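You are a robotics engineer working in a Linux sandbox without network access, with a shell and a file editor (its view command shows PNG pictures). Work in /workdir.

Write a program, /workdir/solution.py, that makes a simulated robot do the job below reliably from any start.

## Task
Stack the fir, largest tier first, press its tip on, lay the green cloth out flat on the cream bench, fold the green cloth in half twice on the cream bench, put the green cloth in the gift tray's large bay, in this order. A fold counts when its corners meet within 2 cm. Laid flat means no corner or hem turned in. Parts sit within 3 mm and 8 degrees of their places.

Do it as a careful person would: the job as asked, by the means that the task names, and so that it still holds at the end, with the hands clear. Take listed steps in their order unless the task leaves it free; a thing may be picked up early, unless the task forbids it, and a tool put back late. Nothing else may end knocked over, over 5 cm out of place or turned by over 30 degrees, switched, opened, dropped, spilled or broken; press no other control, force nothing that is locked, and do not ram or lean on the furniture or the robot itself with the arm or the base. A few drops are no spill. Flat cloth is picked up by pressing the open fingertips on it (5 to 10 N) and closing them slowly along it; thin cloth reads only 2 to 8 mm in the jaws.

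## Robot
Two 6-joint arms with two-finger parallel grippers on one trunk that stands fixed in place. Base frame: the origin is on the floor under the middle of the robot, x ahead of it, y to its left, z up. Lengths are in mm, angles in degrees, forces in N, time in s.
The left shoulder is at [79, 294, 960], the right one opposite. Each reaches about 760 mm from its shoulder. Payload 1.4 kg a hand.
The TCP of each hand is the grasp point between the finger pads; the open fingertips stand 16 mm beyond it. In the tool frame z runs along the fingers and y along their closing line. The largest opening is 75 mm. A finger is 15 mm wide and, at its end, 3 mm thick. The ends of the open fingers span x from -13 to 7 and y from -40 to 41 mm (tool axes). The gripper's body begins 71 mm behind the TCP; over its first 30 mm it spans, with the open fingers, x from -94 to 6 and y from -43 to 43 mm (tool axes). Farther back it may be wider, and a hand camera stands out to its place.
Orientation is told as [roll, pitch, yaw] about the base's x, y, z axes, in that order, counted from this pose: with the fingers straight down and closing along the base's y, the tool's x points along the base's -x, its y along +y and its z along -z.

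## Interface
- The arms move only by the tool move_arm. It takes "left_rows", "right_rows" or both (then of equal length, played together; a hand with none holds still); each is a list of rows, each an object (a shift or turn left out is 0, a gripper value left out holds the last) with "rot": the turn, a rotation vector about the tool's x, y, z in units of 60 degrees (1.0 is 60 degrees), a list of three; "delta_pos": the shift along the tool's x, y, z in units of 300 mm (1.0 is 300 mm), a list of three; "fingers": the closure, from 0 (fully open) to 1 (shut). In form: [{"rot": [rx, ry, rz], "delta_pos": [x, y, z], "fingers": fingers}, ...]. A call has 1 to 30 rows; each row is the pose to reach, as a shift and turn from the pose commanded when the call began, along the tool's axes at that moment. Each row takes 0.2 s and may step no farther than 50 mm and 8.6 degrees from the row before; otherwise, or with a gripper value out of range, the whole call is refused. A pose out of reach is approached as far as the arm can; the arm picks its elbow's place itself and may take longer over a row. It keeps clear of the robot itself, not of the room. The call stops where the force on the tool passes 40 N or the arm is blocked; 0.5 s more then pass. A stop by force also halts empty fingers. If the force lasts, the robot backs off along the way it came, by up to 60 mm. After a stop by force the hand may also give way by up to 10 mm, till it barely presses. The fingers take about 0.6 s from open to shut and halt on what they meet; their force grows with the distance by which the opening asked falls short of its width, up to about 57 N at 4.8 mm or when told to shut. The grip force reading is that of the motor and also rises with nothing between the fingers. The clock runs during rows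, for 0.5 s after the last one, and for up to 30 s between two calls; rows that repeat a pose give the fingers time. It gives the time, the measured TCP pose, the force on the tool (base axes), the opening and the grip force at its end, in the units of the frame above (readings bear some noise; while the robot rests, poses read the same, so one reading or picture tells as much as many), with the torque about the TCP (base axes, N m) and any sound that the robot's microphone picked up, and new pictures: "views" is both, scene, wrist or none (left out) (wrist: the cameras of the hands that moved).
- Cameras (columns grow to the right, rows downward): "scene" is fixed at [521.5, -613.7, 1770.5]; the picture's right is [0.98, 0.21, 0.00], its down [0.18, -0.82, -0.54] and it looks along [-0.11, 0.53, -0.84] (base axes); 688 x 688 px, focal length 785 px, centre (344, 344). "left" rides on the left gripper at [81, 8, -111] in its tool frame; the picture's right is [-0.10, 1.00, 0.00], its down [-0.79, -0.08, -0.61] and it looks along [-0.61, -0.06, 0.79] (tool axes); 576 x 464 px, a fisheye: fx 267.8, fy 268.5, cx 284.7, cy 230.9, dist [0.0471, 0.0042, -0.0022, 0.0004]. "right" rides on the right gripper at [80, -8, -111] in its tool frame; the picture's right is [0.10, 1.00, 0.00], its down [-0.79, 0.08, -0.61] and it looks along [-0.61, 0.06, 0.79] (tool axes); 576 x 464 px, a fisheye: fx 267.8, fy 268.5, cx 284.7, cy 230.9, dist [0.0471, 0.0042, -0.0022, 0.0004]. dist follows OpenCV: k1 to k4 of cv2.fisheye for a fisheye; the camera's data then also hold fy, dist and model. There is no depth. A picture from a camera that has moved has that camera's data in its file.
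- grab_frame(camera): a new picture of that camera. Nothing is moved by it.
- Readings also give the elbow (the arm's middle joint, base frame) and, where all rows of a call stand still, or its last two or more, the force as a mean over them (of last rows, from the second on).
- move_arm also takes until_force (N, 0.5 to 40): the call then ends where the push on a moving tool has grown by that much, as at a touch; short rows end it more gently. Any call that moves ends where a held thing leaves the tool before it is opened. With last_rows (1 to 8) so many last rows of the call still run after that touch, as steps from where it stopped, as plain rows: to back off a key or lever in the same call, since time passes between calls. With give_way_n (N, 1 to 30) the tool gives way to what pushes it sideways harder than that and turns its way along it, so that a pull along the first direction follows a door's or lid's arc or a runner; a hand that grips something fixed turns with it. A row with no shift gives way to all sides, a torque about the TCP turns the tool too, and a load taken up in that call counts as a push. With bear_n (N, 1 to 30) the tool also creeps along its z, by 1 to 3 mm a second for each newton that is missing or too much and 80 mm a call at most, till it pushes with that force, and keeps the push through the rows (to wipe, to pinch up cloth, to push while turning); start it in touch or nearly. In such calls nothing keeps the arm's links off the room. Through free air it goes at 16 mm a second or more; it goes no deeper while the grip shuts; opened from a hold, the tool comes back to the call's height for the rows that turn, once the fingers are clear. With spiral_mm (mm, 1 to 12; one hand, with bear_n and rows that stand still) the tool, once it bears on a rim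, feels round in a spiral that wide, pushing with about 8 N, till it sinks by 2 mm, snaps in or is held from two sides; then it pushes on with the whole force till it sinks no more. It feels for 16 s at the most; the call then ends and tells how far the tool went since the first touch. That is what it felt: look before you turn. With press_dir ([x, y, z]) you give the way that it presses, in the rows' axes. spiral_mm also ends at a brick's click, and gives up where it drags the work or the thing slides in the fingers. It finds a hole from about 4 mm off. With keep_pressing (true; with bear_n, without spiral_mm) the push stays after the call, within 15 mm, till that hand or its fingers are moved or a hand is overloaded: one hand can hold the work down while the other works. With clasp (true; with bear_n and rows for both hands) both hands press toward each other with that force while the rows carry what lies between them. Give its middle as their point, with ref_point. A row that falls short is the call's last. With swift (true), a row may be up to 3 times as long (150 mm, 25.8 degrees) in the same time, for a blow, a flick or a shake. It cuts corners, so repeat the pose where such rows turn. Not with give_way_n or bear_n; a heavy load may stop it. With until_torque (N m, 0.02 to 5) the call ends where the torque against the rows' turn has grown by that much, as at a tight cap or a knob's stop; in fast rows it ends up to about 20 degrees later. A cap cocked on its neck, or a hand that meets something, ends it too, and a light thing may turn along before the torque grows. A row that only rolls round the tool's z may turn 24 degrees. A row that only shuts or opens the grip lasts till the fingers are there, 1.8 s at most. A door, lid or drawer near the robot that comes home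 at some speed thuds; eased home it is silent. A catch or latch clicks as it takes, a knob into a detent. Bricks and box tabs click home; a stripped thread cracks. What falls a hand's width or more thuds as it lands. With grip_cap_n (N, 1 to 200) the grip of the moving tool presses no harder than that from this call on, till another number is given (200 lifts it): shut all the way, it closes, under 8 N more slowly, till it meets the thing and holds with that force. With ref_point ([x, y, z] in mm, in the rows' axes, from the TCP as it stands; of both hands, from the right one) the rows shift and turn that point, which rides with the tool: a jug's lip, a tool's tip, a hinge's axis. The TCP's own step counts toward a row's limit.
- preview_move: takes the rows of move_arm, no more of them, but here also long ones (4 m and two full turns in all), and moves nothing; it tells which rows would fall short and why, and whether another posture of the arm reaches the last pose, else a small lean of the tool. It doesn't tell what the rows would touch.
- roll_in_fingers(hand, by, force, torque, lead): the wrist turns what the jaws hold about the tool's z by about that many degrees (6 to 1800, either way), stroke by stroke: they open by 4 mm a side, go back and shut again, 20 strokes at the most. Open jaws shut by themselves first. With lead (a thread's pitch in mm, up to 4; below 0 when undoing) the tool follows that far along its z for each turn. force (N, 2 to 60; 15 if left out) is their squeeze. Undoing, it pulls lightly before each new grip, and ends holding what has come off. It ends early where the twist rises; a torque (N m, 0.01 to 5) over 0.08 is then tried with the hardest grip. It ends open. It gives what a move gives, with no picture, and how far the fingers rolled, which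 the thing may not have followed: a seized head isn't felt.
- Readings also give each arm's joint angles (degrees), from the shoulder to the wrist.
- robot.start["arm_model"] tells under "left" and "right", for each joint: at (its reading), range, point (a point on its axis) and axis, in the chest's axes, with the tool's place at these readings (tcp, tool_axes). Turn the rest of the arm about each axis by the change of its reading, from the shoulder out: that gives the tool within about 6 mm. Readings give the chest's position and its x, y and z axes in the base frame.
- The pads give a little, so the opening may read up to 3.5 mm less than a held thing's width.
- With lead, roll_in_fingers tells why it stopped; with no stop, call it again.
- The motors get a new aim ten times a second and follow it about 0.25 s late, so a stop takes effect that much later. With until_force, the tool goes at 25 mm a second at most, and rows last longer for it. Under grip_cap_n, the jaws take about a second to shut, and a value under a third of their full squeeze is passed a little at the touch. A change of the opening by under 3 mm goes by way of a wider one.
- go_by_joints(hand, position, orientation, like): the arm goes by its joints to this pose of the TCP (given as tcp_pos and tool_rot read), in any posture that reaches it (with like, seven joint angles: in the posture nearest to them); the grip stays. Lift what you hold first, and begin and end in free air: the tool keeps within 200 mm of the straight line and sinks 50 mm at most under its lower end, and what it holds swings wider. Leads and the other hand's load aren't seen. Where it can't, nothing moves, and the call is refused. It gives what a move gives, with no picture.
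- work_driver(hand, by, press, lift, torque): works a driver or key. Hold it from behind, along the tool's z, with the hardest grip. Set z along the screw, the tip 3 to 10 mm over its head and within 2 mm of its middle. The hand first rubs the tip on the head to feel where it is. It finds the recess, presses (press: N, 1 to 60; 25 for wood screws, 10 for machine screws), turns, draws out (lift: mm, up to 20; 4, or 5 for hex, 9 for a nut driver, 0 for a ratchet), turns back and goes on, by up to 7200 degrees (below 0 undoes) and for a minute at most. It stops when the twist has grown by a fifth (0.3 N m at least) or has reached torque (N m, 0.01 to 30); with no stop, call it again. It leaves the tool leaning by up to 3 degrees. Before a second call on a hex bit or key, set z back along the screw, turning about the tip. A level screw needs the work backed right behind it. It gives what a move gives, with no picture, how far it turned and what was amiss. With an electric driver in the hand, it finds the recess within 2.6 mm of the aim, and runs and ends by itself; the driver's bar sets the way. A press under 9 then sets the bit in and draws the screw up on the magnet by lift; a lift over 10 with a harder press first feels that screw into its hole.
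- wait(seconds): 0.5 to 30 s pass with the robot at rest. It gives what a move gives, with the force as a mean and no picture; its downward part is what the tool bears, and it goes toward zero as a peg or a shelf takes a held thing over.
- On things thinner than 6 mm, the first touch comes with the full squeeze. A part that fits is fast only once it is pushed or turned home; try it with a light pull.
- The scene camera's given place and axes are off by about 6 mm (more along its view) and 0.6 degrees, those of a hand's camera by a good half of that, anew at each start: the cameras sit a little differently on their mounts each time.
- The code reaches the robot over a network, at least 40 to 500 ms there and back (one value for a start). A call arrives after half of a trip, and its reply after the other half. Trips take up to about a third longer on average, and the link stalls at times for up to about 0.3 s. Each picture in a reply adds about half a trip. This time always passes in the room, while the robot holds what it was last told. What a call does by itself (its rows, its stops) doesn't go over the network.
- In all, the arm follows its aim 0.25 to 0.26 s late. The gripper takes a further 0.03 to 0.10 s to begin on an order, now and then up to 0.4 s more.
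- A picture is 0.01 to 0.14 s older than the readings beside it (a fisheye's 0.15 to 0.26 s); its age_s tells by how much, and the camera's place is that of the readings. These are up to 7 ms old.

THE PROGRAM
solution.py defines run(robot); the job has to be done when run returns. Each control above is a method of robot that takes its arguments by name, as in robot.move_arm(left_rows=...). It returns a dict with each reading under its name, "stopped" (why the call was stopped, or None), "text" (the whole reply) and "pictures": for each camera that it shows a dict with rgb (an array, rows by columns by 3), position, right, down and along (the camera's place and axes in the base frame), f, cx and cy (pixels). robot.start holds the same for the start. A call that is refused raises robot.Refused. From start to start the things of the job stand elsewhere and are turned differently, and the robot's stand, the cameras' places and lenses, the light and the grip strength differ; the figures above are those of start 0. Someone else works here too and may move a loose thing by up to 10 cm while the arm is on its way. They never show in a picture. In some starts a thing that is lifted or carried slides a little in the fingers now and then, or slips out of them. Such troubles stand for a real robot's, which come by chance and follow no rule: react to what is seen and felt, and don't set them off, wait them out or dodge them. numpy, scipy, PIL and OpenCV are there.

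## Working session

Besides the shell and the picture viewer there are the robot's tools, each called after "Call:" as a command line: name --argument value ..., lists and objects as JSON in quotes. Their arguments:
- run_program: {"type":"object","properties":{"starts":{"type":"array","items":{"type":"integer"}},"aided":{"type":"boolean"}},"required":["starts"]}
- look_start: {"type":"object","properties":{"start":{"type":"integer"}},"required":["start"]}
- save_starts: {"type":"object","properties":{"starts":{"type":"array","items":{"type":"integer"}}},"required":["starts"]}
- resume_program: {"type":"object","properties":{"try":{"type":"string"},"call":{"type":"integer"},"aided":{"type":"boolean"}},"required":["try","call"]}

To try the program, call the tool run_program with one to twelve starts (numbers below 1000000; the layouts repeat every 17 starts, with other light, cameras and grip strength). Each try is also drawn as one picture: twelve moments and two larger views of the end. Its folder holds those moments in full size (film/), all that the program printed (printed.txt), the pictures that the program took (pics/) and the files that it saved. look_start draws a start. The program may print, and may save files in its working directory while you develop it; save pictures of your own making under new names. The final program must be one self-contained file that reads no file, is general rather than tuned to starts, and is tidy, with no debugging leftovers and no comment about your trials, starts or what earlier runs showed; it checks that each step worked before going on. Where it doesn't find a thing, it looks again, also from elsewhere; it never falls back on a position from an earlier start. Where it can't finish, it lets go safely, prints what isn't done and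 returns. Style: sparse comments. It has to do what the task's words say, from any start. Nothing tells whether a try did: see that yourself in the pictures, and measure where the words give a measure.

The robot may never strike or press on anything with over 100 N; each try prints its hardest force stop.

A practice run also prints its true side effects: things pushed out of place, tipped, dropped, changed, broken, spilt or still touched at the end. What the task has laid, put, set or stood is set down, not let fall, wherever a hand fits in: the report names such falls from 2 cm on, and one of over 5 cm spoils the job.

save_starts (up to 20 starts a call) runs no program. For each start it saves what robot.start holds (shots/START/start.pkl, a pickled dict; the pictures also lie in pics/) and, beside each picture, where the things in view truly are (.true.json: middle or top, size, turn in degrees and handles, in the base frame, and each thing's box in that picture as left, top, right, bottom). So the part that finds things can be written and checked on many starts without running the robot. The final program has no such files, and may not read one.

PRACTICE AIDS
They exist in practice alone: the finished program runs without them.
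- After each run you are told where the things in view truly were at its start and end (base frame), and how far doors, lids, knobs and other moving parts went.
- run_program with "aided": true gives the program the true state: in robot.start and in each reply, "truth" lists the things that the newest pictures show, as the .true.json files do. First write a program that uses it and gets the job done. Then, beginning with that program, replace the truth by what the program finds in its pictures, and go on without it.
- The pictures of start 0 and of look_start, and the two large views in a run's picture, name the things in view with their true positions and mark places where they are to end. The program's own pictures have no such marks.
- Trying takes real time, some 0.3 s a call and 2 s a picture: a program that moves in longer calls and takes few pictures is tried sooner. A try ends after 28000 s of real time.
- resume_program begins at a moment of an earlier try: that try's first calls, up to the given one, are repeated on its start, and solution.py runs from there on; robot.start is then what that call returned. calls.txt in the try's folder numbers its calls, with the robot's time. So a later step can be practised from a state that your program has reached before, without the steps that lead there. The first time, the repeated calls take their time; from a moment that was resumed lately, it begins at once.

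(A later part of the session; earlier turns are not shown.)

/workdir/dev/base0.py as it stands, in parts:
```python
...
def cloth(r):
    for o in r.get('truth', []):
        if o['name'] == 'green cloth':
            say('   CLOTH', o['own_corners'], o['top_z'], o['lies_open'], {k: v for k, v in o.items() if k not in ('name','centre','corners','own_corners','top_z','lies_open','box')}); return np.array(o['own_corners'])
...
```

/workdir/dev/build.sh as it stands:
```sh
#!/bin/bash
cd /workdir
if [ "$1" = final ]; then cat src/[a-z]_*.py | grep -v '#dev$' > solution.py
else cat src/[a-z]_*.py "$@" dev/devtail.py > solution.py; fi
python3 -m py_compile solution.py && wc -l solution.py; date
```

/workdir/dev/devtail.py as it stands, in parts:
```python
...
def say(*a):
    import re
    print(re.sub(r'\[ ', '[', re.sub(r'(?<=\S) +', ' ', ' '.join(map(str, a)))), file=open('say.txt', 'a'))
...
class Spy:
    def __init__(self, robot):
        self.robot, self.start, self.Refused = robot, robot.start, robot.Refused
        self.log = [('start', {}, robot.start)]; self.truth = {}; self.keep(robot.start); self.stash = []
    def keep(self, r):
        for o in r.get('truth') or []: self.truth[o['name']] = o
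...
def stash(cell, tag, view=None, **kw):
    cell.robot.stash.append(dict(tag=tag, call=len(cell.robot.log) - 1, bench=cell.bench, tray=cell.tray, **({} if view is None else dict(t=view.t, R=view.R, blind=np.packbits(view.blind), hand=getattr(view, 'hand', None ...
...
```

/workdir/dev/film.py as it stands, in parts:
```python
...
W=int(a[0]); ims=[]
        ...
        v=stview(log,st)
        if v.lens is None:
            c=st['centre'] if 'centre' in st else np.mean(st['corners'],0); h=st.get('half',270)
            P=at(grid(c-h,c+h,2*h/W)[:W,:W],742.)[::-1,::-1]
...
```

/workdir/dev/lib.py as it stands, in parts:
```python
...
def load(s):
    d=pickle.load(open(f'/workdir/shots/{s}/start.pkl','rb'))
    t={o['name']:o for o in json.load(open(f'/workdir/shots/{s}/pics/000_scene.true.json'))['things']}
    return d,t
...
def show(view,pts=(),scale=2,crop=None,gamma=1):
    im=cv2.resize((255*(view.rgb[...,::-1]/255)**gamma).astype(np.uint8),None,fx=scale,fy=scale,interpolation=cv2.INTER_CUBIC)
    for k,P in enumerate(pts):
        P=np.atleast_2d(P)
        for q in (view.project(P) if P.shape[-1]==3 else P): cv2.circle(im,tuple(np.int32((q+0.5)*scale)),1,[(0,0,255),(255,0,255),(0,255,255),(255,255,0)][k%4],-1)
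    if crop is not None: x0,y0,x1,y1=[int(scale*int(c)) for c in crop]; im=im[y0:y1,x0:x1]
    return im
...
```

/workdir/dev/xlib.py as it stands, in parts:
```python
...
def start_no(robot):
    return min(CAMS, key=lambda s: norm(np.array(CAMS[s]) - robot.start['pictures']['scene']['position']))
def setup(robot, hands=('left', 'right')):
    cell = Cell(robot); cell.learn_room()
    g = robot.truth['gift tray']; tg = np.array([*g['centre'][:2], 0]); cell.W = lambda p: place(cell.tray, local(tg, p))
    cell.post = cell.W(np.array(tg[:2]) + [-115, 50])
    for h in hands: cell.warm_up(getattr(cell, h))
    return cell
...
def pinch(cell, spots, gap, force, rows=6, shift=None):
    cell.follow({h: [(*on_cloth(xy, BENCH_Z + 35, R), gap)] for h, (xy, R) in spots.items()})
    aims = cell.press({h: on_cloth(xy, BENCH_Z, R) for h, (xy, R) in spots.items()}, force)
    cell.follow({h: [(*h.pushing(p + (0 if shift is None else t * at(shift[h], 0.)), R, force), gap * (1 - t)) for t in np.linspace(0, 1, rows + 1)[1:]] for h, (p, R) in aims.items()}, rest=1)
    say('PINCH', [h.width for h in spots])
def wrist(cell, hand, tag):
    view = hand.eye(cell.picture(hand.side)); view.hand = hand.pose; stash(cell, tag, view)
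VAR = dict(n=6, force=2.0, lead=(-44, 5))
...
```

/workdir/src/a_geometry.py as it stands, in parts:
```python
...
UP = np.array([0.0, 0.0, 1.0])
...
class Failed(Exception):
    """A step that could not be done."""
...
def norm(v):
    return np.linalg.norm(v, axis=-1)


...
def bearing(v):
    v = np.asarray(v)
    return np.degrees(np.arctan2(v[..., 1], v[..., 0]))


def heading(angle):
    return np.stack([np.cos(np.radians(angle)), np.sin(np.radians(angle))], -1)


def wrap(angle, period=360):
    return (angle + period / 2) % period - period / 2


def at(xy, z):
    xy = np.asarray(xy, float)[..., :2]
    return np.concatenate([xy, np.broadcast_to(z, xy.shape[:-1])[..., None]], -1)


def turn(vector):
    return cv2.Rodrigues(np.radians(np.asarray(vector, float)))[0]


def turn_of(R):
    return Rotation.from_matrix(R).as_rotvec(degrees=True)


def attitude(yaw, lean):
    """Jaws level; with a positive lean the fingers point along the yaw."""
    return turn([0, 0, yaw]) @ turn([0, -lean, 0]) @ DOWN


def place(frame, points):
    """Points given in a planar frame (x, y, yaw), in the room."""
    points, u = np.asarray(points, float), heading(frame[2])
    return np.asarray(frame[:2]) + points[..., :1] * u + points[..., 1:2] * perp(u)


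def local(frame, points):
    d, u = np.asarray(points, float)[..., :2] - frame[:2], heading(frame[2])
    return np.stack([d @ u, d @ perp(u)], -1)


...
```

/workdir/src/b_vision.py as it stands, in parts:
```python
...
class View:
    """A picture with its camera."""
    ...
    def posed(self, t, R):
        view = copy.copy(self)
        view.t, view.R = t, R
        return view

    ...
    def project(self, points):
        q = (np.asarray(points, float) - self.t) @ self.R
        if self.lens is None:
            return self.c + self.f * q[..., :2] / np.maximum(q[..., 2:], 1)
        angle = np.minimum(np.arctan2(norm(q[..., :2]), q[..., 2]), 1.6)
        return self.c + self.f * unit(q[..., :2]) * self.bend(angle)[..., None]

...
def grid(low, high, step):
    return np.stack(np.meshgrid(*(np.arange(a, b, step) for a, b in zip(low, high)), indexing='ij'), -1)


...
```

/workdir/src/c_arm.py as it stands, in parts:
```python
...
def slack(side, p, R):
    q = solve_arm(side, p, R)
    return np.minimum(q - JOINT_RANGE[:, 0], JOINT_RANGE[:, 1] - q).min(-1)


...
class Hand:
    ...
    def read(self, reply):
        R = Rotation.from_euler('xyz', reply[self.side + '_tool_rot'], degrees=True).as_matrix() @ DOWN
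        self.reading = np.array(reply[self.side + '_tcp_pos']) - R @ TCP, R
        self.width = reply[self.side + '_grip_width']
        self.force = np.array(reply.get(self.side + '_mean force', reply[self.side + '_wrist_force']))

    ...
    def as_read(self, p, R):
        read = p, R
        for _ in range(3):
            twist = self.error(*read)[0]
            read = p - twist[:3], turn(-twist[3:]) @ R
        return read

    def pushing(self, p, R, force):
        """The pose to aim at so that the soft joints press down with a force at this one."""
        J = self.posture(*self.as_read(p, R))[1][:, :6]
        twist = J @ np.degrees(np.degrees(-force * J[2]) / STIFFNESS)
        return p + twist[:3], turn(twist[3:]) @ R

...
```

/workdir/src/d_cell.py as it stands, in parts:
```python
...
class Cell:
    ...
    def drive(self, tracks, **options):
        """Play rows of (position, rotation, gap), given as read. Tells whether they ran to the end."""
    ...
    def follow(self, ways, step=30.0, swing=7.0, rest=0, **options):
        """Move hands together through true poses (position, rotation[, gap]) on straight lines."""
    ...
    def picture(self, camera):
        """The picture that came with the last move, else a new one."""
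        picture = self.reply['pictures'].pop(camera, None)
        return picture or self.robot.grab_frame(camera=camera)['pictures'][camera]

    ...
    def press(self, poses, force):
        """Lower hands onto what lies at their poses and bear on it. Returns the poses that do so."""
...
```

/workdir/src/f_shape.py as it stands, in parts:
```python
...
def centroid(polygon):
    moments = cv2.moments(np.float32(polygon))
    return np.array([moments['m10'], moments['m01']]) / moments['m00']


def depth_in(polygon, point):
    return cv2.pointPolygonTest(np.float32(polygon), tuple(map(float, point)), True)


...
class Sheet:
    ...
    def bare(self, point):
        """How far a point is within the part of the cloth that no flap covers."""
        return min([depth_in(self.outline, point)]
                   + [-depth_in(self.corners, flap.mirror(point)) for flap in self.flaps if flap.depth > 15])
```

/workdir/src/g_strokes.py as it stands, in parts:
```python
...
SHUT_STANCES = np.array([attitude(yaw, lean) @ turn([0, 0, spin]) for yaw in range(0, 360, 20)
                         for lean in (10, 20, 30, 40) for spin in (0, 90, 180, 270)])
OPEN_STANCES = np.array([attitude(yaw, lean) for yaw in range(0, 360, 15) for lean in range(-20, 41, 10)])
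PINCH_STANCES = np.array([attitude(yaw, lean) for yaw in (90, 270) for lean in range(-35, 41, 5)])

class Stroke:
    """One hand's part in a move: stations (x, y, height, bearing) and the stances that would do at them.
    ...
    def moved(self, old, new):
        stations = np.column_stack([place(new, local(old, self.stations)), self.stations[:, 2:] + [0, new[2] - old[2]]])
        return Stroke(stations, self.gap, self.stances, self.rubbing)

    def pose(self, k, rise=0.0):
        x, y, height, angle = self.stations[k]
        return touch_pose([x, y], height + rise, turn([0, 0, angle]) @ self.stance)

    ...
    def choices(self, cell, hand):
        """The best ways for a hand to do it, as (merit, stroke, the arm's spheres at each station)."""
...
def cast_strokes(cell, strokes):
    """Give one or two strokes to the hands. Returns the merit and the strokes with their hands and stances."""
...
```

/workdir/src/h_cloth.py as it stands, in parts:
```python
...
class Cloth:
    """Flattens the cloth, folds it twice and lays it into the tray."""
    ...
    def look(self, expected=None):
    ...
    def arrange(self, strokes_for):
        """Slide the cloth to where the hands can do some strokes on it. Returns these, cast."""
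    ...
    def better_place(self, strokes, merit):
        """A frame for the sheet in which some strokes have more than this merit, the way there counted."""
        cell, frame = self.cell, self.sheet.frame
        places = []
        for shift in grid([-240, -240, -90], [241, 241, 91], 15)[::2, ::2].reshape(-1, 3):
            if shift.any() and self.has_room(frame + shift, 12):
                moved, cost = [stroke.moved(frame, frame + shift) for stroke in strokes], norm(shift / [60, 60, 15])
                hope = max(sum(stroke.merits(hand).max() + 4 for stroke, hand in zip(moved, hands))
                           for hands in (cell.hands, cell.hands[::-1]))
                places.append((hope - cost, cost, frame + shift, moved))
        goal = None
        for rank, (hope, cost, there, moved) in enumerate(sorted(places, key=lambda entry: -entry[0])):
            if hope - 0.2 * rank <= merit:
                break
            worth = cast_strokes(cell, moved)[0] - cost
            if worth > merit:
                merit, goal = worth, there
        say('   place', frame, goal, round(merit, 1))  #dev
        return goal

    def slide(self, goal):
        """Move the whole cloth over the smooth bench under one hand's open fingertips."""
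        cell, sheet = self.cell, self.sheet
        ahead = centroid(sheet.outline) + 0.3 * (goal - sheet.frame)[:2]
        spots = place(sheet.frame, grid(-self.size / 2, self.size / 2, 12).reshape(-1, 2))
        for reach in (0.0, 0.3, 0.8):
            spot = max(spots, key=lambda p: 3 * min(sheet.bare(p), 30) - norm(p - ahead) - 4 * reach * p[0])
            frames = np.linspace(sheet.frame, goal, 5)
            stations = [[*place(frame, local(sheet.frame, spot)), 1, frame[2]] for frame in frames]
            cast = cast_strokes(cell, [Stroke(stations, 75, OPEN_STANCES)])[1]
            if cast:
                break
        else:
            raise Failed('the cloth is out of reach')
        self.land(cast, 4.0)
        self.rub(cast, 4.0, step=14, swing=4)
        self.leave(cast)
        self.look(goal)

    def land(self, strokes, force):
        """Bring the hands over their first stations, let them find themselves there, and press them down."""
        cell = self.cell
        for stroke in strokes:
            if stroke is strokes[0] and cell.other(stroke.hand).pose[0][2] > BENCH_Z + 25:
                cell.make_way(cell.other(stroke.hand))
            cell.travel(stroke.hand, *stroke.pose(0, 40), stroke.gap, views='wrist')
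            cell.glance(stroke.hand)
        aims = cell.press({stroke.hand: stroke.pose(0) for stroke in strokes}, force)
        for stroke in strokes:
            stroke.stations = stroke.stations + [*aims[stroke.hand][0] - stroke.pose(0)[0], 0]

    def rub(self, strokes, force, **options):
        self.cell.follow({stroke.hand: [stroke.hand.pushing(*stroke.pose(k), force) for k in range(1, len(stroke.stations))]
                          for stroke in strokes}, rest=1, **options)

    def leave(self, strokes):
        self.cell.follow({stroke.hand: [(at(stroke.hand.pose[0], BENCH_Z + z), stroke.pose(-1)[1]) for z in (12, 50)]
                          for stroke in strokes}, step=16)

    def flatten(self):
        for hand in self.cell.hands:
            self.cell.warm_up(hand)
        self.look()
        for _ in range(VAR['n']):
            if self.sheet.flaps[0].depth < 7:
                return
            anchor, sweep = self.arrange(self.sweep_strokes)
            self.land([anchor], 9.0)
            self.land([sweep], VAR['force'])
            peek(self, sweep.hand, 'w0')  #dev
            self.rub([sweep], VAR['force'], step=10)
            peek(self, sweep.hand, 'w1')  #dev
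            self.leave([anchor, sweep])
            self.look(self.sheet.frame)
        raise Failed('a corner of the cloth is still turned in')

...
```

View /workdir/dev/a.jpg

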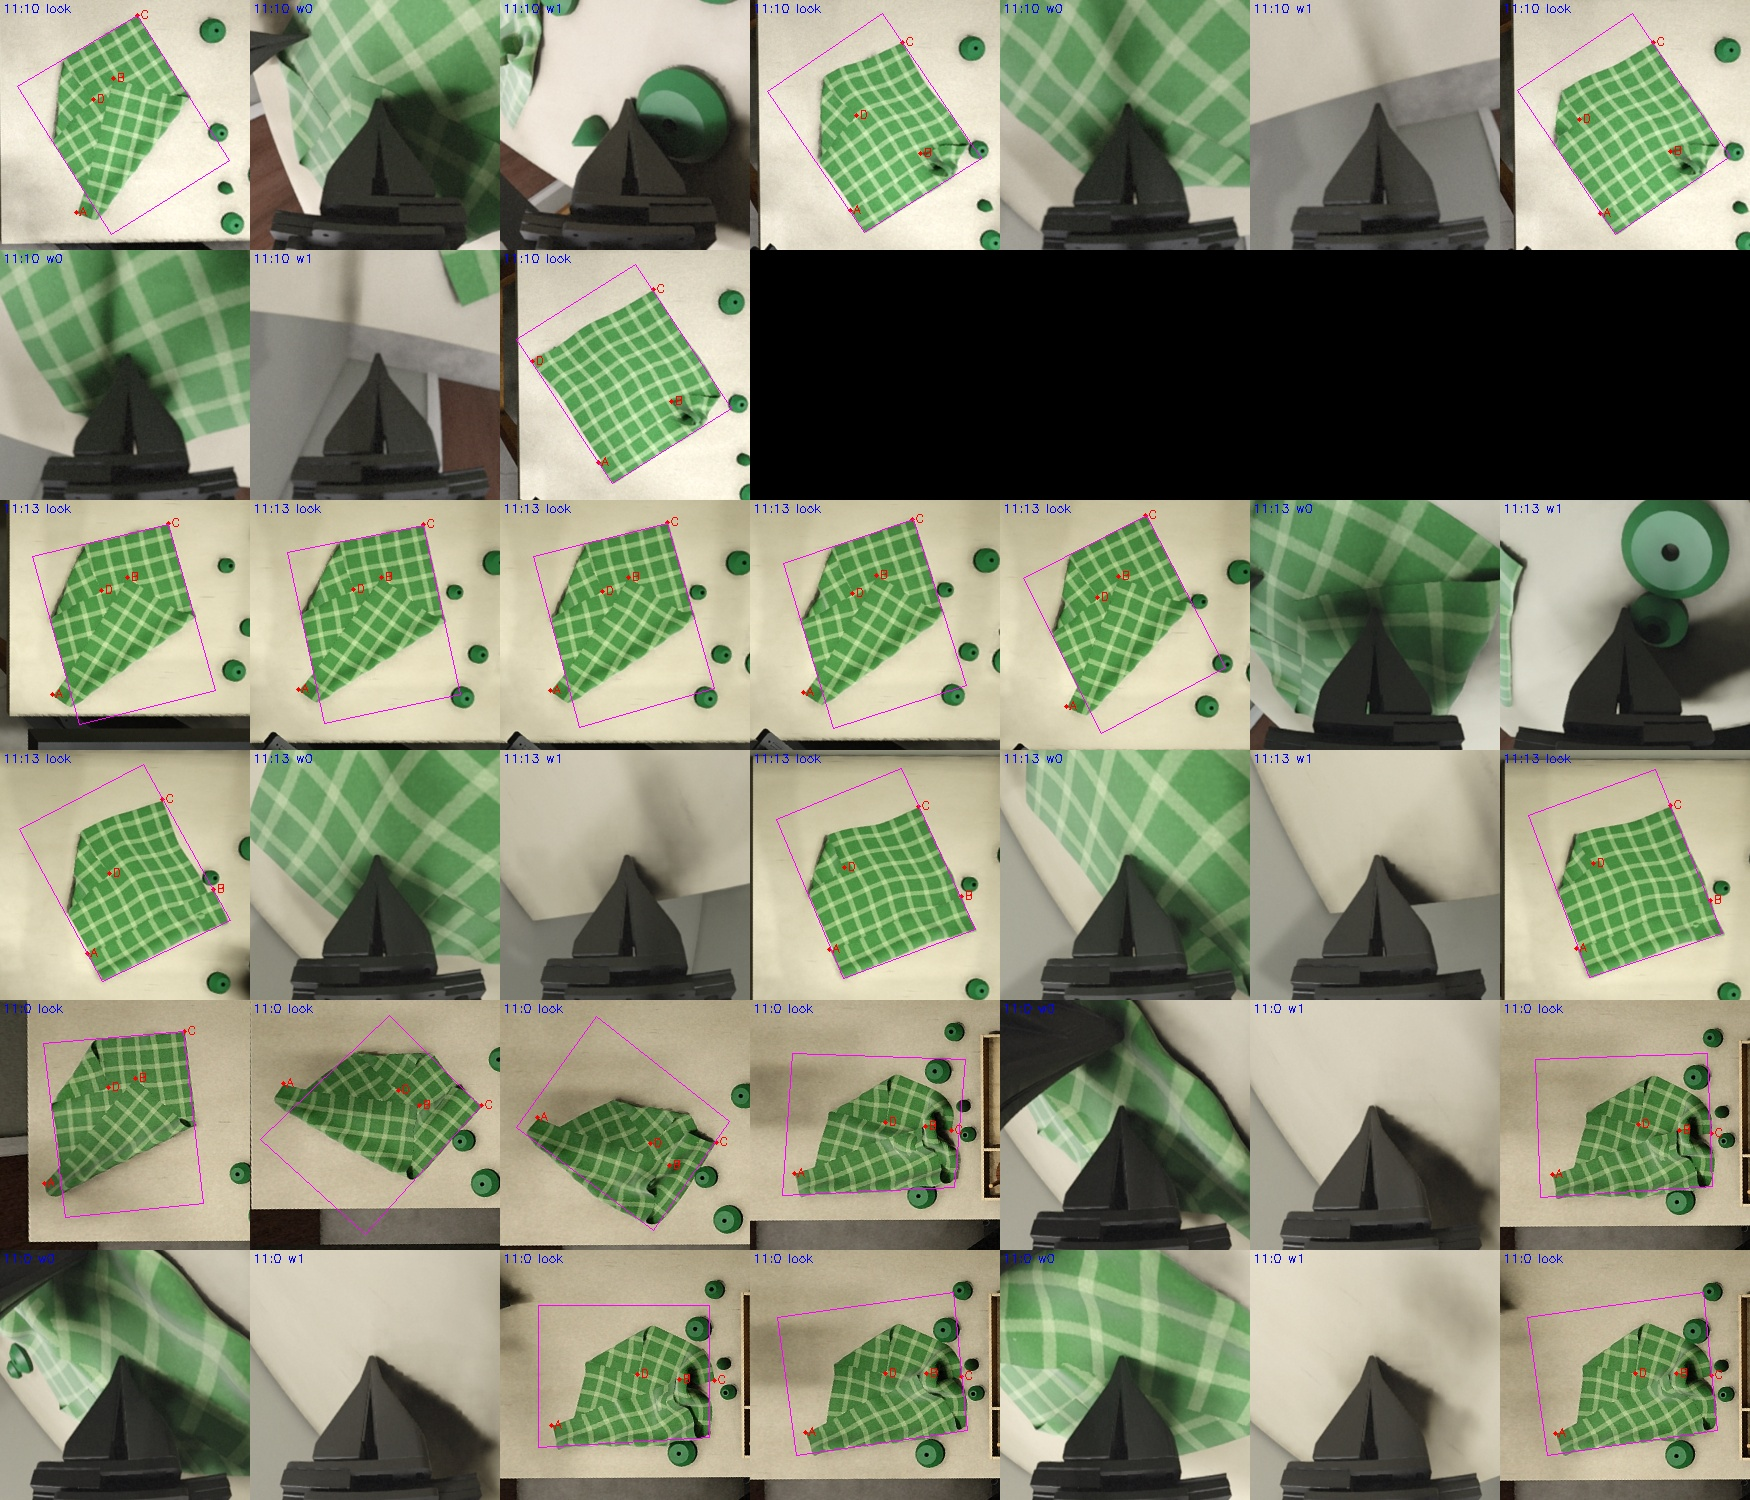

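```bash
cd /workdir
python3 - <<'E'
p='src/g_strokes.py'; s=open(p).read()
s=s.replace("OPEN_STANCES = np.array([attitude(yaw, lean) for yaw in range(0, 360, 15) for lean in range(-20, 41, 10)])\n","TILTS = at(grid([-84, -84], [85, 85], 4).reshape(-1, 2), 0.0)\n")
s+='''def tilted_way(hand, poses):
    """The poses, each tilted as far as the arm needs to reach it, and the least slack that is left."""
    turns = Rotation.from_rotvec(TILTS, degrees=True).as_matrix()
    spare = np.array([slack(hand.side, p, turns @ R) for p, R in (hand.as_read(*pose) for pose in poses)])
    upright = spare[:, norm(TILTS).argmin()]
    steps = np.arange(len(poses))
    wanted = np.minimum(np.minimum(max(upright[0], 3) + 2 * steps, max(upright[-1], 3) + 2 * steps[::-1]), 10)
    tilts = TILTS[(np.minimum(spare, wanted[:, None]) - 0.1 * norm(TILTS)).argmax(1)]
    tilts[1:-1] = gaussian_filter1d(tilts, 0.7, axis=0, mode='nearest')[1:-1]
    way = [(p, turn(tilt) @ R) for (p, R), tilt in zip(poses, tilts)]
    return way, min(slack(hand.side, *hand.as_read(*pose)) for pose in way)


'''
open(p,'w').write(s)
p='src/h_cloth.py'; s=open(p).read()
s=s.replace("for shift in grid([-240, -240, -90], [241, 241, 91], 15)[::2, ::2].reshape(-1, 3):","for shift in at(grid([-240, -240], [241, 241], 20).reshape(-1, 2), 0.0):").replace("norm(shift / [60, 60, 15])","norm(shift) / 60")
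a=s.index('    def slide'); b=s.index('    def land')
s=s[:a]+'''    def slide(self, goal):
        """Draw the whole cloth over the smooth bench under one finger."""
        cell, sheet = self.cell, self.sheet
        shift = (goal - sheet.frame)[:2]
        way = np.array([*centroid(sheet.outline), bearing(shift)])
        spots = place(sheet.frame, grid(-self.size / 2 + 5, self.size / 2, 20).reshape(-1, 2))
        merits = [3 * min(sheet.bare(spot), 20) + 0.5 * ahead - abs(aside) for spot, (ahead, aside) in zip(spots, local(way, spots))]
        for spot in spots[np.argsort(merits)[::-1]]:
            cast = cast_strokes(cell, [Stroke([[*spot, 1, 0], [*spot + shift, 1, 0]], 0, SHUT_STANCES)])[1]
            if cast and depth_in(sheet.outline, spot) > 10:
                break
        else:
            raise Failed('the cloth is out of reach')
        self.land(cast, 5.0)
        self.rub(cast, 5.0, step=14)
        self.leave(cast)
        self.look(goal)

'''+s[b:]
s=s[:s.index('    def flatten')]+'''    def pinch(self, strokes, drift=0.0):
        """Gather a ridge of cloth in each hand. With a drift of 1, the finger that is ahead stays put."""
        self.land(strokes, VAR['pinch'])
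        self.work_jaws(strokes, 0, VAR['pinch'], 0, drift)
        say('PINCH', [stroke.hand.width for stroke in strokes])  #dev

    def work_jaws(self, strokes, station, force, gap, drift):
        """Open or shut the jaws slowly while they bear on the cloth."""
        ways = {}
        for stroke in strokes:
            hand, (p, R) = stroke.hand, stroke.pose(station)
            ahead = at(heading(stroke.stations[station, 3]), 0.0)
            ways[hand] = [(*hand.pushing(p + drift * (hand.gap - now) / 2 * ahead, R, force), now)
                          for now in np.linspace(hand.gap, gap, 9)[1:]]
        for _ in range(4):
            if self.cell.follow(ways, rest=1):
                return
            done = min(np.argmin([abs(knot[2] - hand.width) for knot in way]) for hand, way in ways.items())
            ways = {hand: way[done:] for hand, way in ways.items()}

    def carry_ways(self, grips, lays, hang):
        """Ways on which the hands lift the cloth clear and lay it down, trailing, to end at other strokes."""
        first, last = ([stroke.pose(0) for stroke in strokes] for strokes in (grips, lays))
        first = [(at(stroke.hand.pose[0], p[2]), R) for stroke, (p, R) in zip(grips, first)]
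        start, end = (np.mean([p for p, _ in poses], 0) for poses in (first, last))
        swing = wrap(lays[0].stations[0, 3] - grips[0].stations[0, 3])
        back = -at(heading(lays[0].course), 0.0)
        top = end + (hang + VAR['extra']) * back + (hang + 15) * UP
        knots = [start, start + 0.3 * (top - start) + 0.3 * hang * UP, top,
                 end + (hang - 30) * back + (hang - 25) * UP, end + 8 * UP]
        middles = [np.linspace(a, b, int(norm(b - a) / 30) + 2)[1:] for a, b in zip(knots, knots[1:])]
        rising = len(middles[0]) + len(middles[1])
        middles = np.vstack([start, *middles])
        ways, spare = {}, np.inf
        for stroke, (p0, R0), (p1, R1) in zip(grips, first, last):
            poses = []
            for k, middle in enumerate(middles):
                t = min(k / rising, 1)
                about, undo = turn(t * swing * UP), turn(-swing * UP)
                poses.append((middle + about @ ((1 - t) * (p0 - start) + t * undo @ (p1 - end)),
                              about @ R0 @ turn(t * turn_of(R0.T @ undo @ R1))))
            ways[stroke.hand], least = tilted_way(stroke.hand, poses)
            spare = min(spare, least)
        say('   carry spare', round(spare, 1), 'top', top, 'end', end)  #dev
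        return {hand: way[1:rising + 1] for hand, way in ways.items()}, {hand: way[rising + 1:] for hand, way in ways.items()}


'''
open(p,'w').write(s)
p='dev/devtail.py'; s=open(p).read()
s=s.replace("        self.log = [(","        if 'scene' not in robot.start['pictures']: self.start = {**robot.start, **{k: v for k, v in robot.grab_frame(camera='scene').items() if k in ('pictures', 'truth')}}\n        self.log = [(").replace("self.keep(robot.start)","self.keep(self.start)")
open(p,'w').write(s)
E
tail -3 runs/009_start5/calls.txt; python3 - <<'E'
import pickle
l=pickle.load(open('/workdir/runs/009_start5/log.pkl','rb')); print(l[-1][0], list(l[-1][2].keys()))
E
cat > dev/x3.py <<'E'
def lay_at(C, grips, course, goal, new_course, drift=0):
    pts = [g.stations[0, :2] + drift * g.gap / 2 * heading(g.stations[0, 3]) for g in grips]
    old = np.array([*np.mean(pts, 0), course]); new = np.array([*goal, course + wrap(new_course - course)]); lays = []
    for g, p in zip(grips, pts):
        same = PINCH_STANCES[PINCH_STANCES[:, :, 1] @ g.stance[:, 1] > 0]
        s = Stroke([[*p, 1, g.stations[0, 3]]], g.gap, same).moved(old, new)
        ch = s.choices(C.cell, g.hand)
        if ch: s = max(ch, key=lambda c: c[0])[1]
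        else: s.hand, s.stance = g.hand, g.stance; say('no level lay')
        s.course = new_course; lays.append(s)
    return lays
def snap(C, tag):
    cell = C.cell; cell.reply = {'pictures': {}}; view = View(cell.picture('scene')).posed(cell.camera.t, cell.camera.R)
    t = cell.robot.truth['green cloth']; say('SNAP', tag, t['own_corners'])
    stash(cell, tag, view, raw=np.mean([h.pose[0] for h in cell.hands], 0))
def hoist(C, grips, lays, hang):
    up, down = C.carry_ways(grips, lays, hang)
    C.cell.follow(up, step=20, rest=2); snap(C, 'hang')
    C.cell.follow(down, step=16, rest=1); snap(C, 'laid')
def true_corners(C):
    cell = C.cell; return cell.W(cell.robot.truth['green cloth']['own_corners'])
def lift1(C):
    cell = C.cell; near = max(cell.bench[0] - 290, 215); mid = cell.bench[1] + 30 + 0.55 * (55 - cell.bench[1])
    def strokes(S):
        f = S.frame + [0, 0, 180 * (abs(wrap(S.frame[2])) > 90)]
        E, F = place(f, [[70, -123], [3, 123]]); b = bearing(F - E) - 90
        return [Stroke([[*p, 1, b]], 64, PINCH_STANCES) for p in (E, F)]
    grips = C.arrange(strokes); C.pinch(grips)
    lays = lay_at(C, grips, grips[0].stations[0, 3], [near + 310, mid + 40], 15)
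    hoist(C, grips, lays, 240)
    cell.drive({h: [(*h.aim, 40)] * 2 for h in cell.hands}); C.leave(lays)
    C.look()
def lift2(C, kind, out, gap, force):
    cell = C.cell; near = max(cell.bench[0] - 290, 215); mid = cell.bench[1] + 30 + 0.55 * (55 - cell.bench[1])
    A, B = true_corners(C)[:2]; b = bearing(A - B) - 90; strokes = []
    for P, side in ((A, 1), (B, -1)):
        d = b - side * kind
        tip = P + out * heading(d) + (kind == 90) * 18 * heading(b) + (kind == 0) * 18 * heading(b - side * 90)
        strokes.append(Stroke([[*tip + (gap / 2 + 2) * heading(d), 1, d]], gap, PINCH_STANCES))
    m, grips = cast_strokes(cell, strokes); say('lift2', m)
    C.pinch(grips, 1)
    for g in grips: wrist(cell, g.hand, 'pinch')
    lays = lay_at(C, grips, b + 180, [near + 15 + (out + gap) * np.cos(np.radians(kind)) + 18 * (kind == 90), mid + 20], 180, 1)
    hoist(C, grips, lays, 345 - (out + gap - 15) * np.cos(np.radians(kind)))
    if force:
        aims = cell.press({s.hand: s.pose(0) for s in lays}, force)
        for s in lays: s.stations = s.stations + [*aims[s.hand][0] - s.pose(0)[0], 0]
    else:
        for s in lays: s.stations[0, 2] = 5
    C.work_jaws(lays, 0, force, gap + 8, 1)
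    for g in grips: wrist(cell, g.hand, 'open')
    C.leave(lays)
    C.look()
def experiment(robot):
    s = start_no(robot); VAR.update(pinch=7, extra=35)
    cell = setup(robot); C = Cloth(cell); C.look()
    lift1(C)
    lift2(C, *{5: (45, 14, 56, 4), 8: (90, 10, 56, 4), 9: (45, 0, 56, 4), 15: (45, 14, 56, 0)}[s])
E
python3 - <<'E'
p='/workdir/dev/film.py'; s=open(p).read()
s=s.replace("        if v.lens is None:\n","""        if 'raw' in st:
            c=st['raw']*[1,1,.5]+[0,0,370]; q=v.project(c); h=280*v.f[0]/norm(c-v.t)
            im=cv2.warpAffine(show(v,scale=1,gamma=.75),np.array([[W/2/h,0,W/2-q[0]*W/2/h],[0,W/2/h,W/2-q[1]*W/2/h]]),(W,W))
        elif v.lens is None:
""")
open(p,'w').write(s)
E
dev/build.sh dev/xlib.py dev/x3.py; for r in 009_start5 009_start8 009_start9 008_start15; do tail -2 runs/$r/calls.txt; done
```

```text
130 212.2 s move_arm
131 213.2 s move_arm
132 213.3 s grab_frame
grab_frame ['stopped', 'text', 'taken', 'truth', 'pictures']
1647 solution.py
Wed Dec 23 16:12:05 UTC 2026
131 213.2 s move_arm
132 213.3 s grab_frame
143 250.8 s move_arm
144 250.9 s grab_frame
140 252.9 s move_arm
141 253.0 s grab_frame
154 256.4 s move_arm
155 257.4 s move_arm
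```

Call:
resume_program --try "009_start5" --call 131 --aided true

```text
start 5: the program ran to its end; ended at 327 s after 55 calls; force stops 0; side effects: none; picture: runs/012_start5/film.png
truly, at the start (base frame, mm): largest fir tier middle [279.0, -166.0, 748.0], turned -103.0 degrees; large fir tier middle [584.0, -195.0, 748.0], turned -146.0 degrees; middle fir tier middle [373.0, -122.0, 748.0], turned 84.0 degrees; small fir tier middle [365.0, -205.0, 748.0], turned 163.0 degrees; smallest fir tier middle [511.0, -167.0, 748.0], turned 164.0 degrees; fir tip middle [296.0, -99.0, 755.0], turned 82.0 degrees; green cloth middle [413.0, 158.0, 742.0], its own corners [[284.0, 326.0, 741.0], [481.0, 115.0, 742.0], [568.0, 4.0, 741.0], [464.0, 179.0, 741.0]], 64% lying open; cream bench top [457.0, -95.0, 740.0], turned -90.0 degrees; gift tray's large bay top [432.0, -390.0, 745.0], turned -90.0 degrees; fir tree foot middle [267.0, -340.0, 809.0], turned -90.0 degrees; gift tray middle [382.0, -390.0, 755.0], turned -90.0 degrees
truly, at the end (base frame, mm): largest fir tier middle [264.0, -345.0, 787.0], turned -147.0 degrees; large fir tier middle [265.0, -345.0, 804.0], turned 131.0 degrees; middle fir tier middle [264.0, -345.0, 821.0], turned 43.0 degrees; small fir tier middle [264.0, -345.0, 838.0], turned 133.0 degrees; smallest fir tier middle [264.0, -344.0, 855.0], turned 94.0 degrees; fir tip middle [265.0, -344.0, 880.0], turned 26.0 degrees; green cloth middle [467.0, 134.0, 747.0], its own corners [[244.0, 192.0, 741.0], [430.0, 145.0, 741.0], [594.0, 15.0, 741.0], [532.0, 181.0, 741.0]], 48% lying open; cream bench top [457.0, -95.0, 740.0], turned -90.0 degrees; gift tray's large bay top [432.0, -390.0, 745.0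], turned -90.0 degrees; fir tree foot middle [265.0, -344.0, 809.0], turned -89.0 degrees; gift tray middle [382.0, -390.0, 755.0], turned -90.0 degrees
```

Call:
resume_program --try "009_start9" --call 140 --aided true

```text
start 9: the program ran to its end; ended at 276 s after 10 calls; force stops 0; side effects: none; picture: runs/013_start9/film.png
truly, at the start (base frame, mm): largest fir tier middle [274.0, -114.0, 748.0], turned -19.0 degrees; large fir tier middle [567.0, -85.0, 748.0], turned 95.0 degrees; middle fir tier middle [229.0, 69.0, 748.0], turned -93.0 degrees; small fir tier middle [452.0, -54.0, 748.0], turned 97.0 degrees; smallest fir tier middle [372.0, -100.0, 748.0], turned 77.0 degrees; fir tip middle [452.0, 3.0, 755.0], turned 105.0 degrees; green cloth middle [462.0, 218.0, 742.0], its own corners [[297.0, 351.0, 741.0], [538.0, 192.0, 742.0], [648.0, 104.0, 741.0], [511.0, 246.0, 741.0]], 65% lying open; cream bench top [507.0, 5.0, 740.0], turned -90.0 degrees; gift tray's large bay top [482.0, -290.0, 745.0], turned -90.0 degrees; fir tree foot middle [317.0, -240.0, 809.0], turned -90.0 degrees; gift tray middle [432.0, -290.0, 755.0], turned -90.0 degrees
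truly, at the end (base frame, mm): largest fir tier middle [317.0, -241.0, 787.0], turned -46.0 degrees; large fir tier middle [317.0, -242.0, 804.0], turned 37.0 degrees; middle fir tier middle [316.0, -242.0, 821.0], turned -24.0 degrees; small fir tier middle [317.0, -241.0, 838.0], turned -151.0 degrees; smallest fir tier middle [316.0, -241.0, 855.0], turned 48.0 degrees; fir tip middle [317.0, -241.0, 881.0], turned 42.0 degrees; green cloth middle [462.0, 218.0, 742.0], its own corners [[297.0, 351.0, 741.0], [538.0, 192.0, 742.0], [648.0, 104.0, 741.0], [511.0, 246.0, 741.0]], 65% lying open; cream bench top [507.0, 5.0, 740.0], turned -90.0 degrees; gift tray's large bay top [482.0, -290.0, 745.0], turned -90.0 degrees; fir tree foot middle [317.0, -241.0, 809.0], turned -90.0 degrees
<run_path>.Failed: the cloth cannot be brought within reach
```

```bash
cd /workdir; ls -lt --time-style=full-iso runs | head -4
```

```text
total 132
drwxr-xr-x 4 agent agent 4096 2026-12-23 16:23:24.854432197 +0000 013_start9
drwxr-xr-x 4 agent agent 4096 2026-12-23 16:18:55.974444272 +0000 012_start5
drwxr-xr-x 4 agent agent 4096 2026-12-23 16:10:13.554467733 +0000 011_start0
```

```bash
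cd /workdir/dev; python3 film.py 300 6 12; grep -v -e glance -e '^  \.' ../runs/012_start5/say.txt | cut -c1-200; grep -v -e glance -e '^  \.' ../runs/013_start9/say.txt | head -5
```

```text
room [453.1 -96. 0.1] [379. -392.2 0.1]
SHEET [386. 144.7 0.9] [145, 83, 45, 2] [358. 288. 363. 292.] area 0.661
TRUE [[280, 324, 741], [477, 113, 742], [565, 2, 741], [460, 177, 741]] 0.64 758.0
arrange 24.0 [('right', array([0. , -10. , 106.2])), ('left', array([0. , 0. , -73.8]))]
   place [386. 144.7 0.9] None 28.0
PINCH [2.2, 2.2]
no level lay
   carry spare 9.3 top [258.9 -12.4 996.5] end [524.5 58.7 741.5]
SNAP hang [[211.0, 191.0, 851.0], [278.0, -79.0, 754.0], [319.0, -183.0, 933.0], [250.0, 88.0, 841.0]]
SNAP laid [[334.0, 227.0, 741.0], [315.0, -66.0, 741.0], [527.0, -128.0, 741.0], [359.0, 121.0, 741.0]]
SHEET [501. 58.3 173.7] [178, 102, 3, 1] [361. 297. 359. 282.] area 0.608
TRUE [[330, 224, 741], [312, -70, 741], [515, -132, 741], [352, 116, 741]] 0.61 775.0
lift2 25.0
PINCH [1.6, 0.0]
   carry spare -9.4 top [620.6 37. 1062.1] end [279.5 37. 741. ]
SNAP hang [[619.0, 155.0, 1043.0], [598.0, 151.0, 800.0], [604.0, 21.0, 741.0], [592.0, 150.0, 755.0]]
SNAP laid [[279.0, 150.0, 744.0], [434.0, 144.0, 741.0], [594.0, 15.0, 741.0], [535.0, 181.0, 741.0]]
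SHEET [442.3 54.7 8.9] [205, 64, 11, -3] [360. 299. 352. 287.] area 0.496
TRUE [[240, 190, 741], [426, 143, 741], [591, 13, 741], [528, 179, 741]] 0.48 773.0
cpu 6.826013692
room [503.6 13.5 0.5] [430.9 -282.2 0.6]
SHEET [437.9 210.9 14.9] [152, 72, 46, 3] [358. 292. 362. 289.] area 0.658
TRUE [[290, 357, 741], [532, 201, 742], [643, 114, 741], [505, 254, 741]] 0.65 758.0
arrange -inf None
   place [437.9 210.9 14.9] None -inf
```

View /workdir/dev/a.jpg

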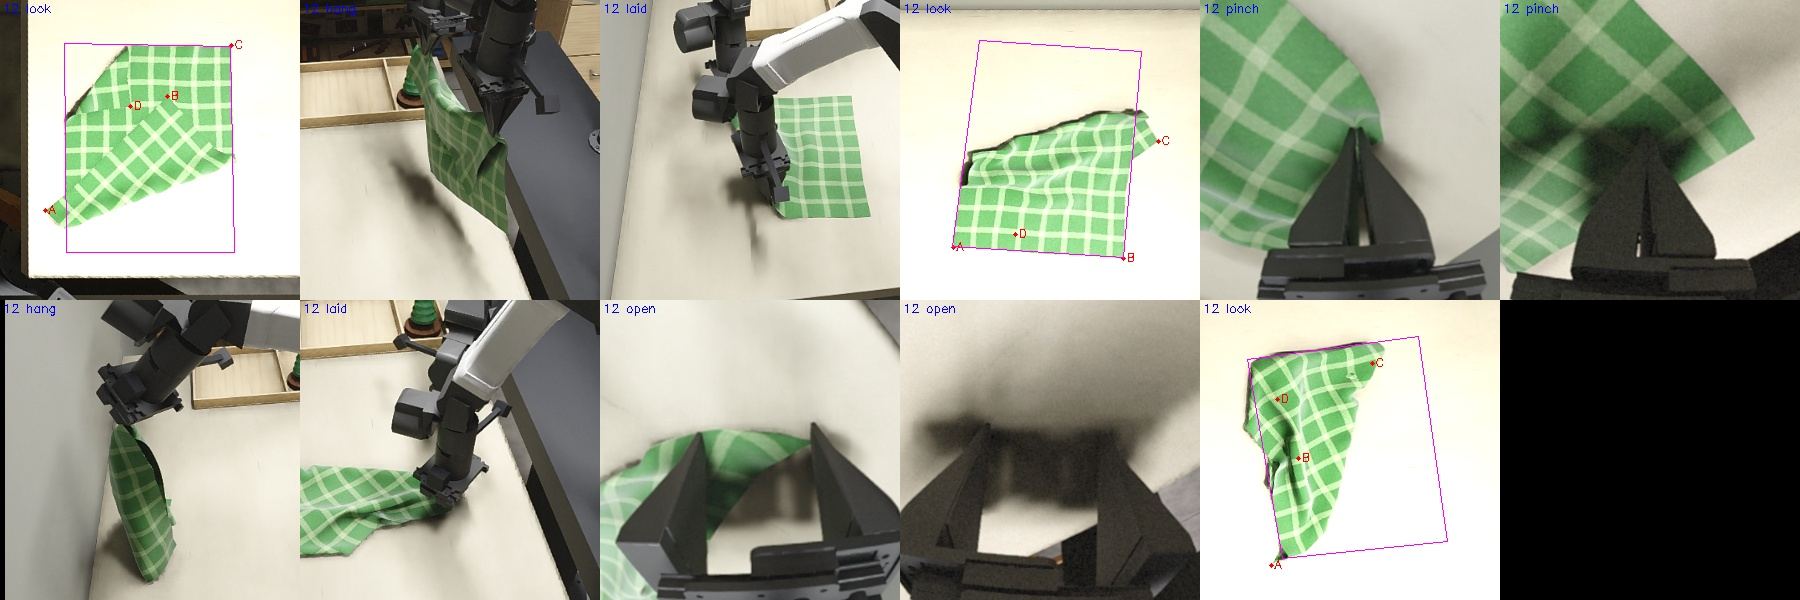

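```bash
cd /workdir/dev; grep -B12 -A3 PINCH ../runs/012_start5/say.txt | cut -c1-150 | tail -32; grep -A12 'SNAP laid' ../runs/012_start5/say.txt | tail -12 | cut -c1-150
```

```text
   glance right 33 / 34 twist [-1.4 -2.2 -4. -0.9 1.4 5.3] x [1. -4.2 -1.9 -0.7 0.1 -0.3] sd [7.2 6.4 6.8] [2.9 2.9 1.1]
  . 13 l t 243.3 n 17 [387.2 268.8 782.8] e [0.2 1.1 1.8] F [-1.5 -0.2 0. ] w 64.1 
   glance left 65 / 68 twist [-5. -2.8 8.7 0.4 -1. 0.5] x [1. 1.9 -1.1 0.2 -0.1 -0.4] sd [5.9 4.5 3.6] [2.4 0.3 1. ]
  . 14 r t 245.0 n 5 [458. 25. 750.2] e [1. -1.3 1.1] F [-0.2 0.1 0.3] w 64.1 
  . 14 l t 245.0 n 5 [387.6 269. 749.1] e [0.6 1.2 1.1] F [0. 0.2 0.8] w 64.1 
  . 15 r t 246.6 n 5 [456.1 24.3 740.5] e [3.5 -0.6 4.2] F [3.2 2.1 5.1] w 64.1 
  . 15 l t 246.6 n 5 [386.4 268.6 745.9] e [0.6 4.6 7.7] F [1.9 -1. 20.4] w 63.9 
  . 16 r t 248.0 n 4 [455.7 24.7 740.3] e [3. -0.2 5.3] F [2.2 1.3 6.3] w 64.1 
  . 16 l t 248.0 n 4 [387.2 267.7 747. ] e [1.2 3.7 2.4] F [2.3 -0.4 6.9] w 63.9 
  . 17 r t 252.9 n 9 [456. 23.7 740.1] e [3.3 -1.2 5.1] F [0.5 0.4 5.7] w 2.2 
  . 17 l t 252.9 n 9 [386.6 267.6 747. ] e [0.6 3.6 2.4] F [-0.3 0. 6.4] w 2.2 
PINCH [2.2, 2.2]
no level lay
   carry spare 9.3 top [258.9 -12.4 996.5] end [524.5 58.7 741.5]
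  . 18 r t 259.4 n 28 [291.2 -132.8 997.8] e [-0.1 0.3 0.8] F [1.5 0.9 1. ] w 2.2 
--
  . 27 l t 279.4 n 11 [359.1 191.4 779.9] e [-0.3 0.7 -1.1] F [-2.2 0. 0.5] w 56.2 
   glance left 24 / 24 twist [-4. -2. 6.7 0.4 -1.1 0.3] x [1. -1.9 -0.6 -0.4 -0.3 0.1] sd [5.6 3.7 3.2] [3.3 2.3 1.7]
  . 28 r t 283.8 n 18 [336.3 -45. 781. ] e [-8.3 -3.7 -0.4] F [1.7 2.3 -1.2] w 56.2 
   glance right 15 / 17 twist [-0.3 -4.5 -2.9 -1.7 2.1 5.2] x [0.1 -2.9 -1.1 -0.6 -0. -0.2] sd [5.1 5.9 4.1] [2.9 3.6 2.3]
  . 29 l t 285.5 n 5 [359.8 191.1 747.6] e [0.4 0.4 -0.4] F [0.1 0.1 0.7] w 56.2 
  . 29 r t 285.5 n 5 [336.3 -44.8 749.8] e [-8.4 -3.5 1.5] F [-0.2 -0.2 1.1] w 56.2 
  . 30 l t 287.1 n 5 [358.8 191.4 745.3] e [-1.5 -2. 7.1] F [2.4 0.5 19.8] w 56.2 
  . 30 r t 287.1 n 5 [337.3 -43.2 740.6] e [-7.6 -4.1 3.3] F [-1.3 -0.1 8. ] w 56.0 
  . 31 l t 288.5 n 4 [359.4 191.5 746.4] e [-0.9 -1.9 2.3] F [2.7 -0.5 5.7] w 56.2 
  . 31 r t 288.5 n 4 [337.3 -43.2 740.6] e [-7.6 -4.1 3.4] F [-1.6 0.2 8.9] w 56.0 
  . 32 l t 290.9 n 9 [370.1 174.1 746.8] e [-8.6 1.5 3.2] F [-2.9 1.5 5.7] w 1.6 
  . 32 r t 290.9 n 9 [354.9 -29.2 739.5] e [-10.9 -8.6 2.5] F [-2.1 -0.5 6.5] w 0.0 
PINCH [1.6, 0.0]
   carry spare -9.4 top [620.6 37. 1062.1] end [279.5 37. 741. ]
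  . 35 l t 298.1 n 33 [604.4 134.7 1051.5] e [-2.7 0.9 -2.5] F [-4.7 1.7 -2. ] w 1.6 
  . 35 r t 298.1 n 33 [612.3 -54.3 1047. ] e [0.9 2.5 -6.9] F [-5.2 -1.9 -1.7] w 0.0 
  . 41 l t 308.8 n 3 [279. 133.2 748.2] e [2.1 1.2 0.2] F [0.3 -0. 1.5] w 1.6 
  . 41 r t 308.8 n 3 [273.2 -62.1 751.3] e [-9. -4. 3.] F [0.1 -0.5 0.6] w 0.0 
  . 42 l t 310.2 n 4 [278.4 133. 744.7] e [2. -0.4 5. ] F [1.9 3.5 23.3] w 1.6 
  . 42 r t 310.2 n 4 [275.5 -59.5 741.8] e [-9.4 -3.8 2.3] F [-1.1 -0.3 0.8] w 0.0 
  . 43 l t 311.6 n 4 [278.2 132.3 748.3] e [1.7 -1. 0.7] F [1.1 -0.1 -1.1] w 1.6 
  . 43 r t 311.6 n 4 [276.2 -60. 741.2] e [-8.6 -4.3 2.6] F [-1.5 -1.1 0.8] w 0.0 
  . 44 l t 312.8 n 3 [277.5 132.1 746.9] e [1. -1.2 1.7] F [0.3 0.5 1.1] w 1.6 
  . 44 r t 312.8 n 3 [275.7 -59.5 740.5] e [-9.1 -3.8 2.7] F [0.2 -0.2 1. ] w 0.0 
  . 45 l t 313.9 n 3 [277.4 131.8 745.9] e [1. -1.5 1.9] F [-0.9 1.7 3.5] w 1.6 
  . 45 r t 313.9 n 3 [275.9 -59.8 740.2] e [-8.9 -4.1 3.1] F [-0.4 0. 1.3] w 0.0 
  . 46 l t 316.0 n 9 [263.7 142.7 746.2] e [0. 0. 0.] F [-0.7 0.5 0.7] w 56.0 stopped in row 8 (right hand): the arm was blocked (hand on something ou
  . 46 r t 316.0 n 9 [255.7 -80.7 743.2] e [0. 0. 0.] F [-0.7 -1.2 1.8] w 56.3 stopped in row 8 (right hand): the arm was blocked (hand on something o
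```

Call:
save_starts --starts '[22,39,56,73,90,107,124,141,158,175,192]'

```text
shots/22: start.pkl, pics/000_scene.true.json, pics/000_right.true.json, pics/000_left.true.json
shots/39: start.pkl, pics/000_scene.true.json, pics/000_right.true.json, pics/000_left.true.json
shots/56: start.pkl, pics/000_scene.true.json, pics/000_right.true.json, pics/000_left.true.json
shots/73: start.pkl, pics/000_scene.true.json, pics/000_right.true.json, pics/000_left.true.json
shots/90: start.pkl, pics/000_scene.true.json, pics/000_right.true.json, pics/000_left.true.json
shots/107: start.pkl, pics/000_scene.true.json, pics/000_right.true.json, pics/000_left.true.json
shots/124: start.pkl, pics/000_scene.true.json, pics/000_right.true.json, pics/000_left.true.json
shots/141: start.pkl, pics/000_scene.true.json, pics/000_right.true.json, pics/000_left.true.json
shots/158: start.pkl, pics/000_scene.true.json, pics/000_right.true.json, pics/000_left.true.json
shots/175: start.pkl, pics/000_scene.true.json, pics/000_right.true.json, pics/000_left.true.json
shots/192: start.pkl, pics/000_scene.true.json, pics/000_right.true.json, pics/000_left.true.json
```

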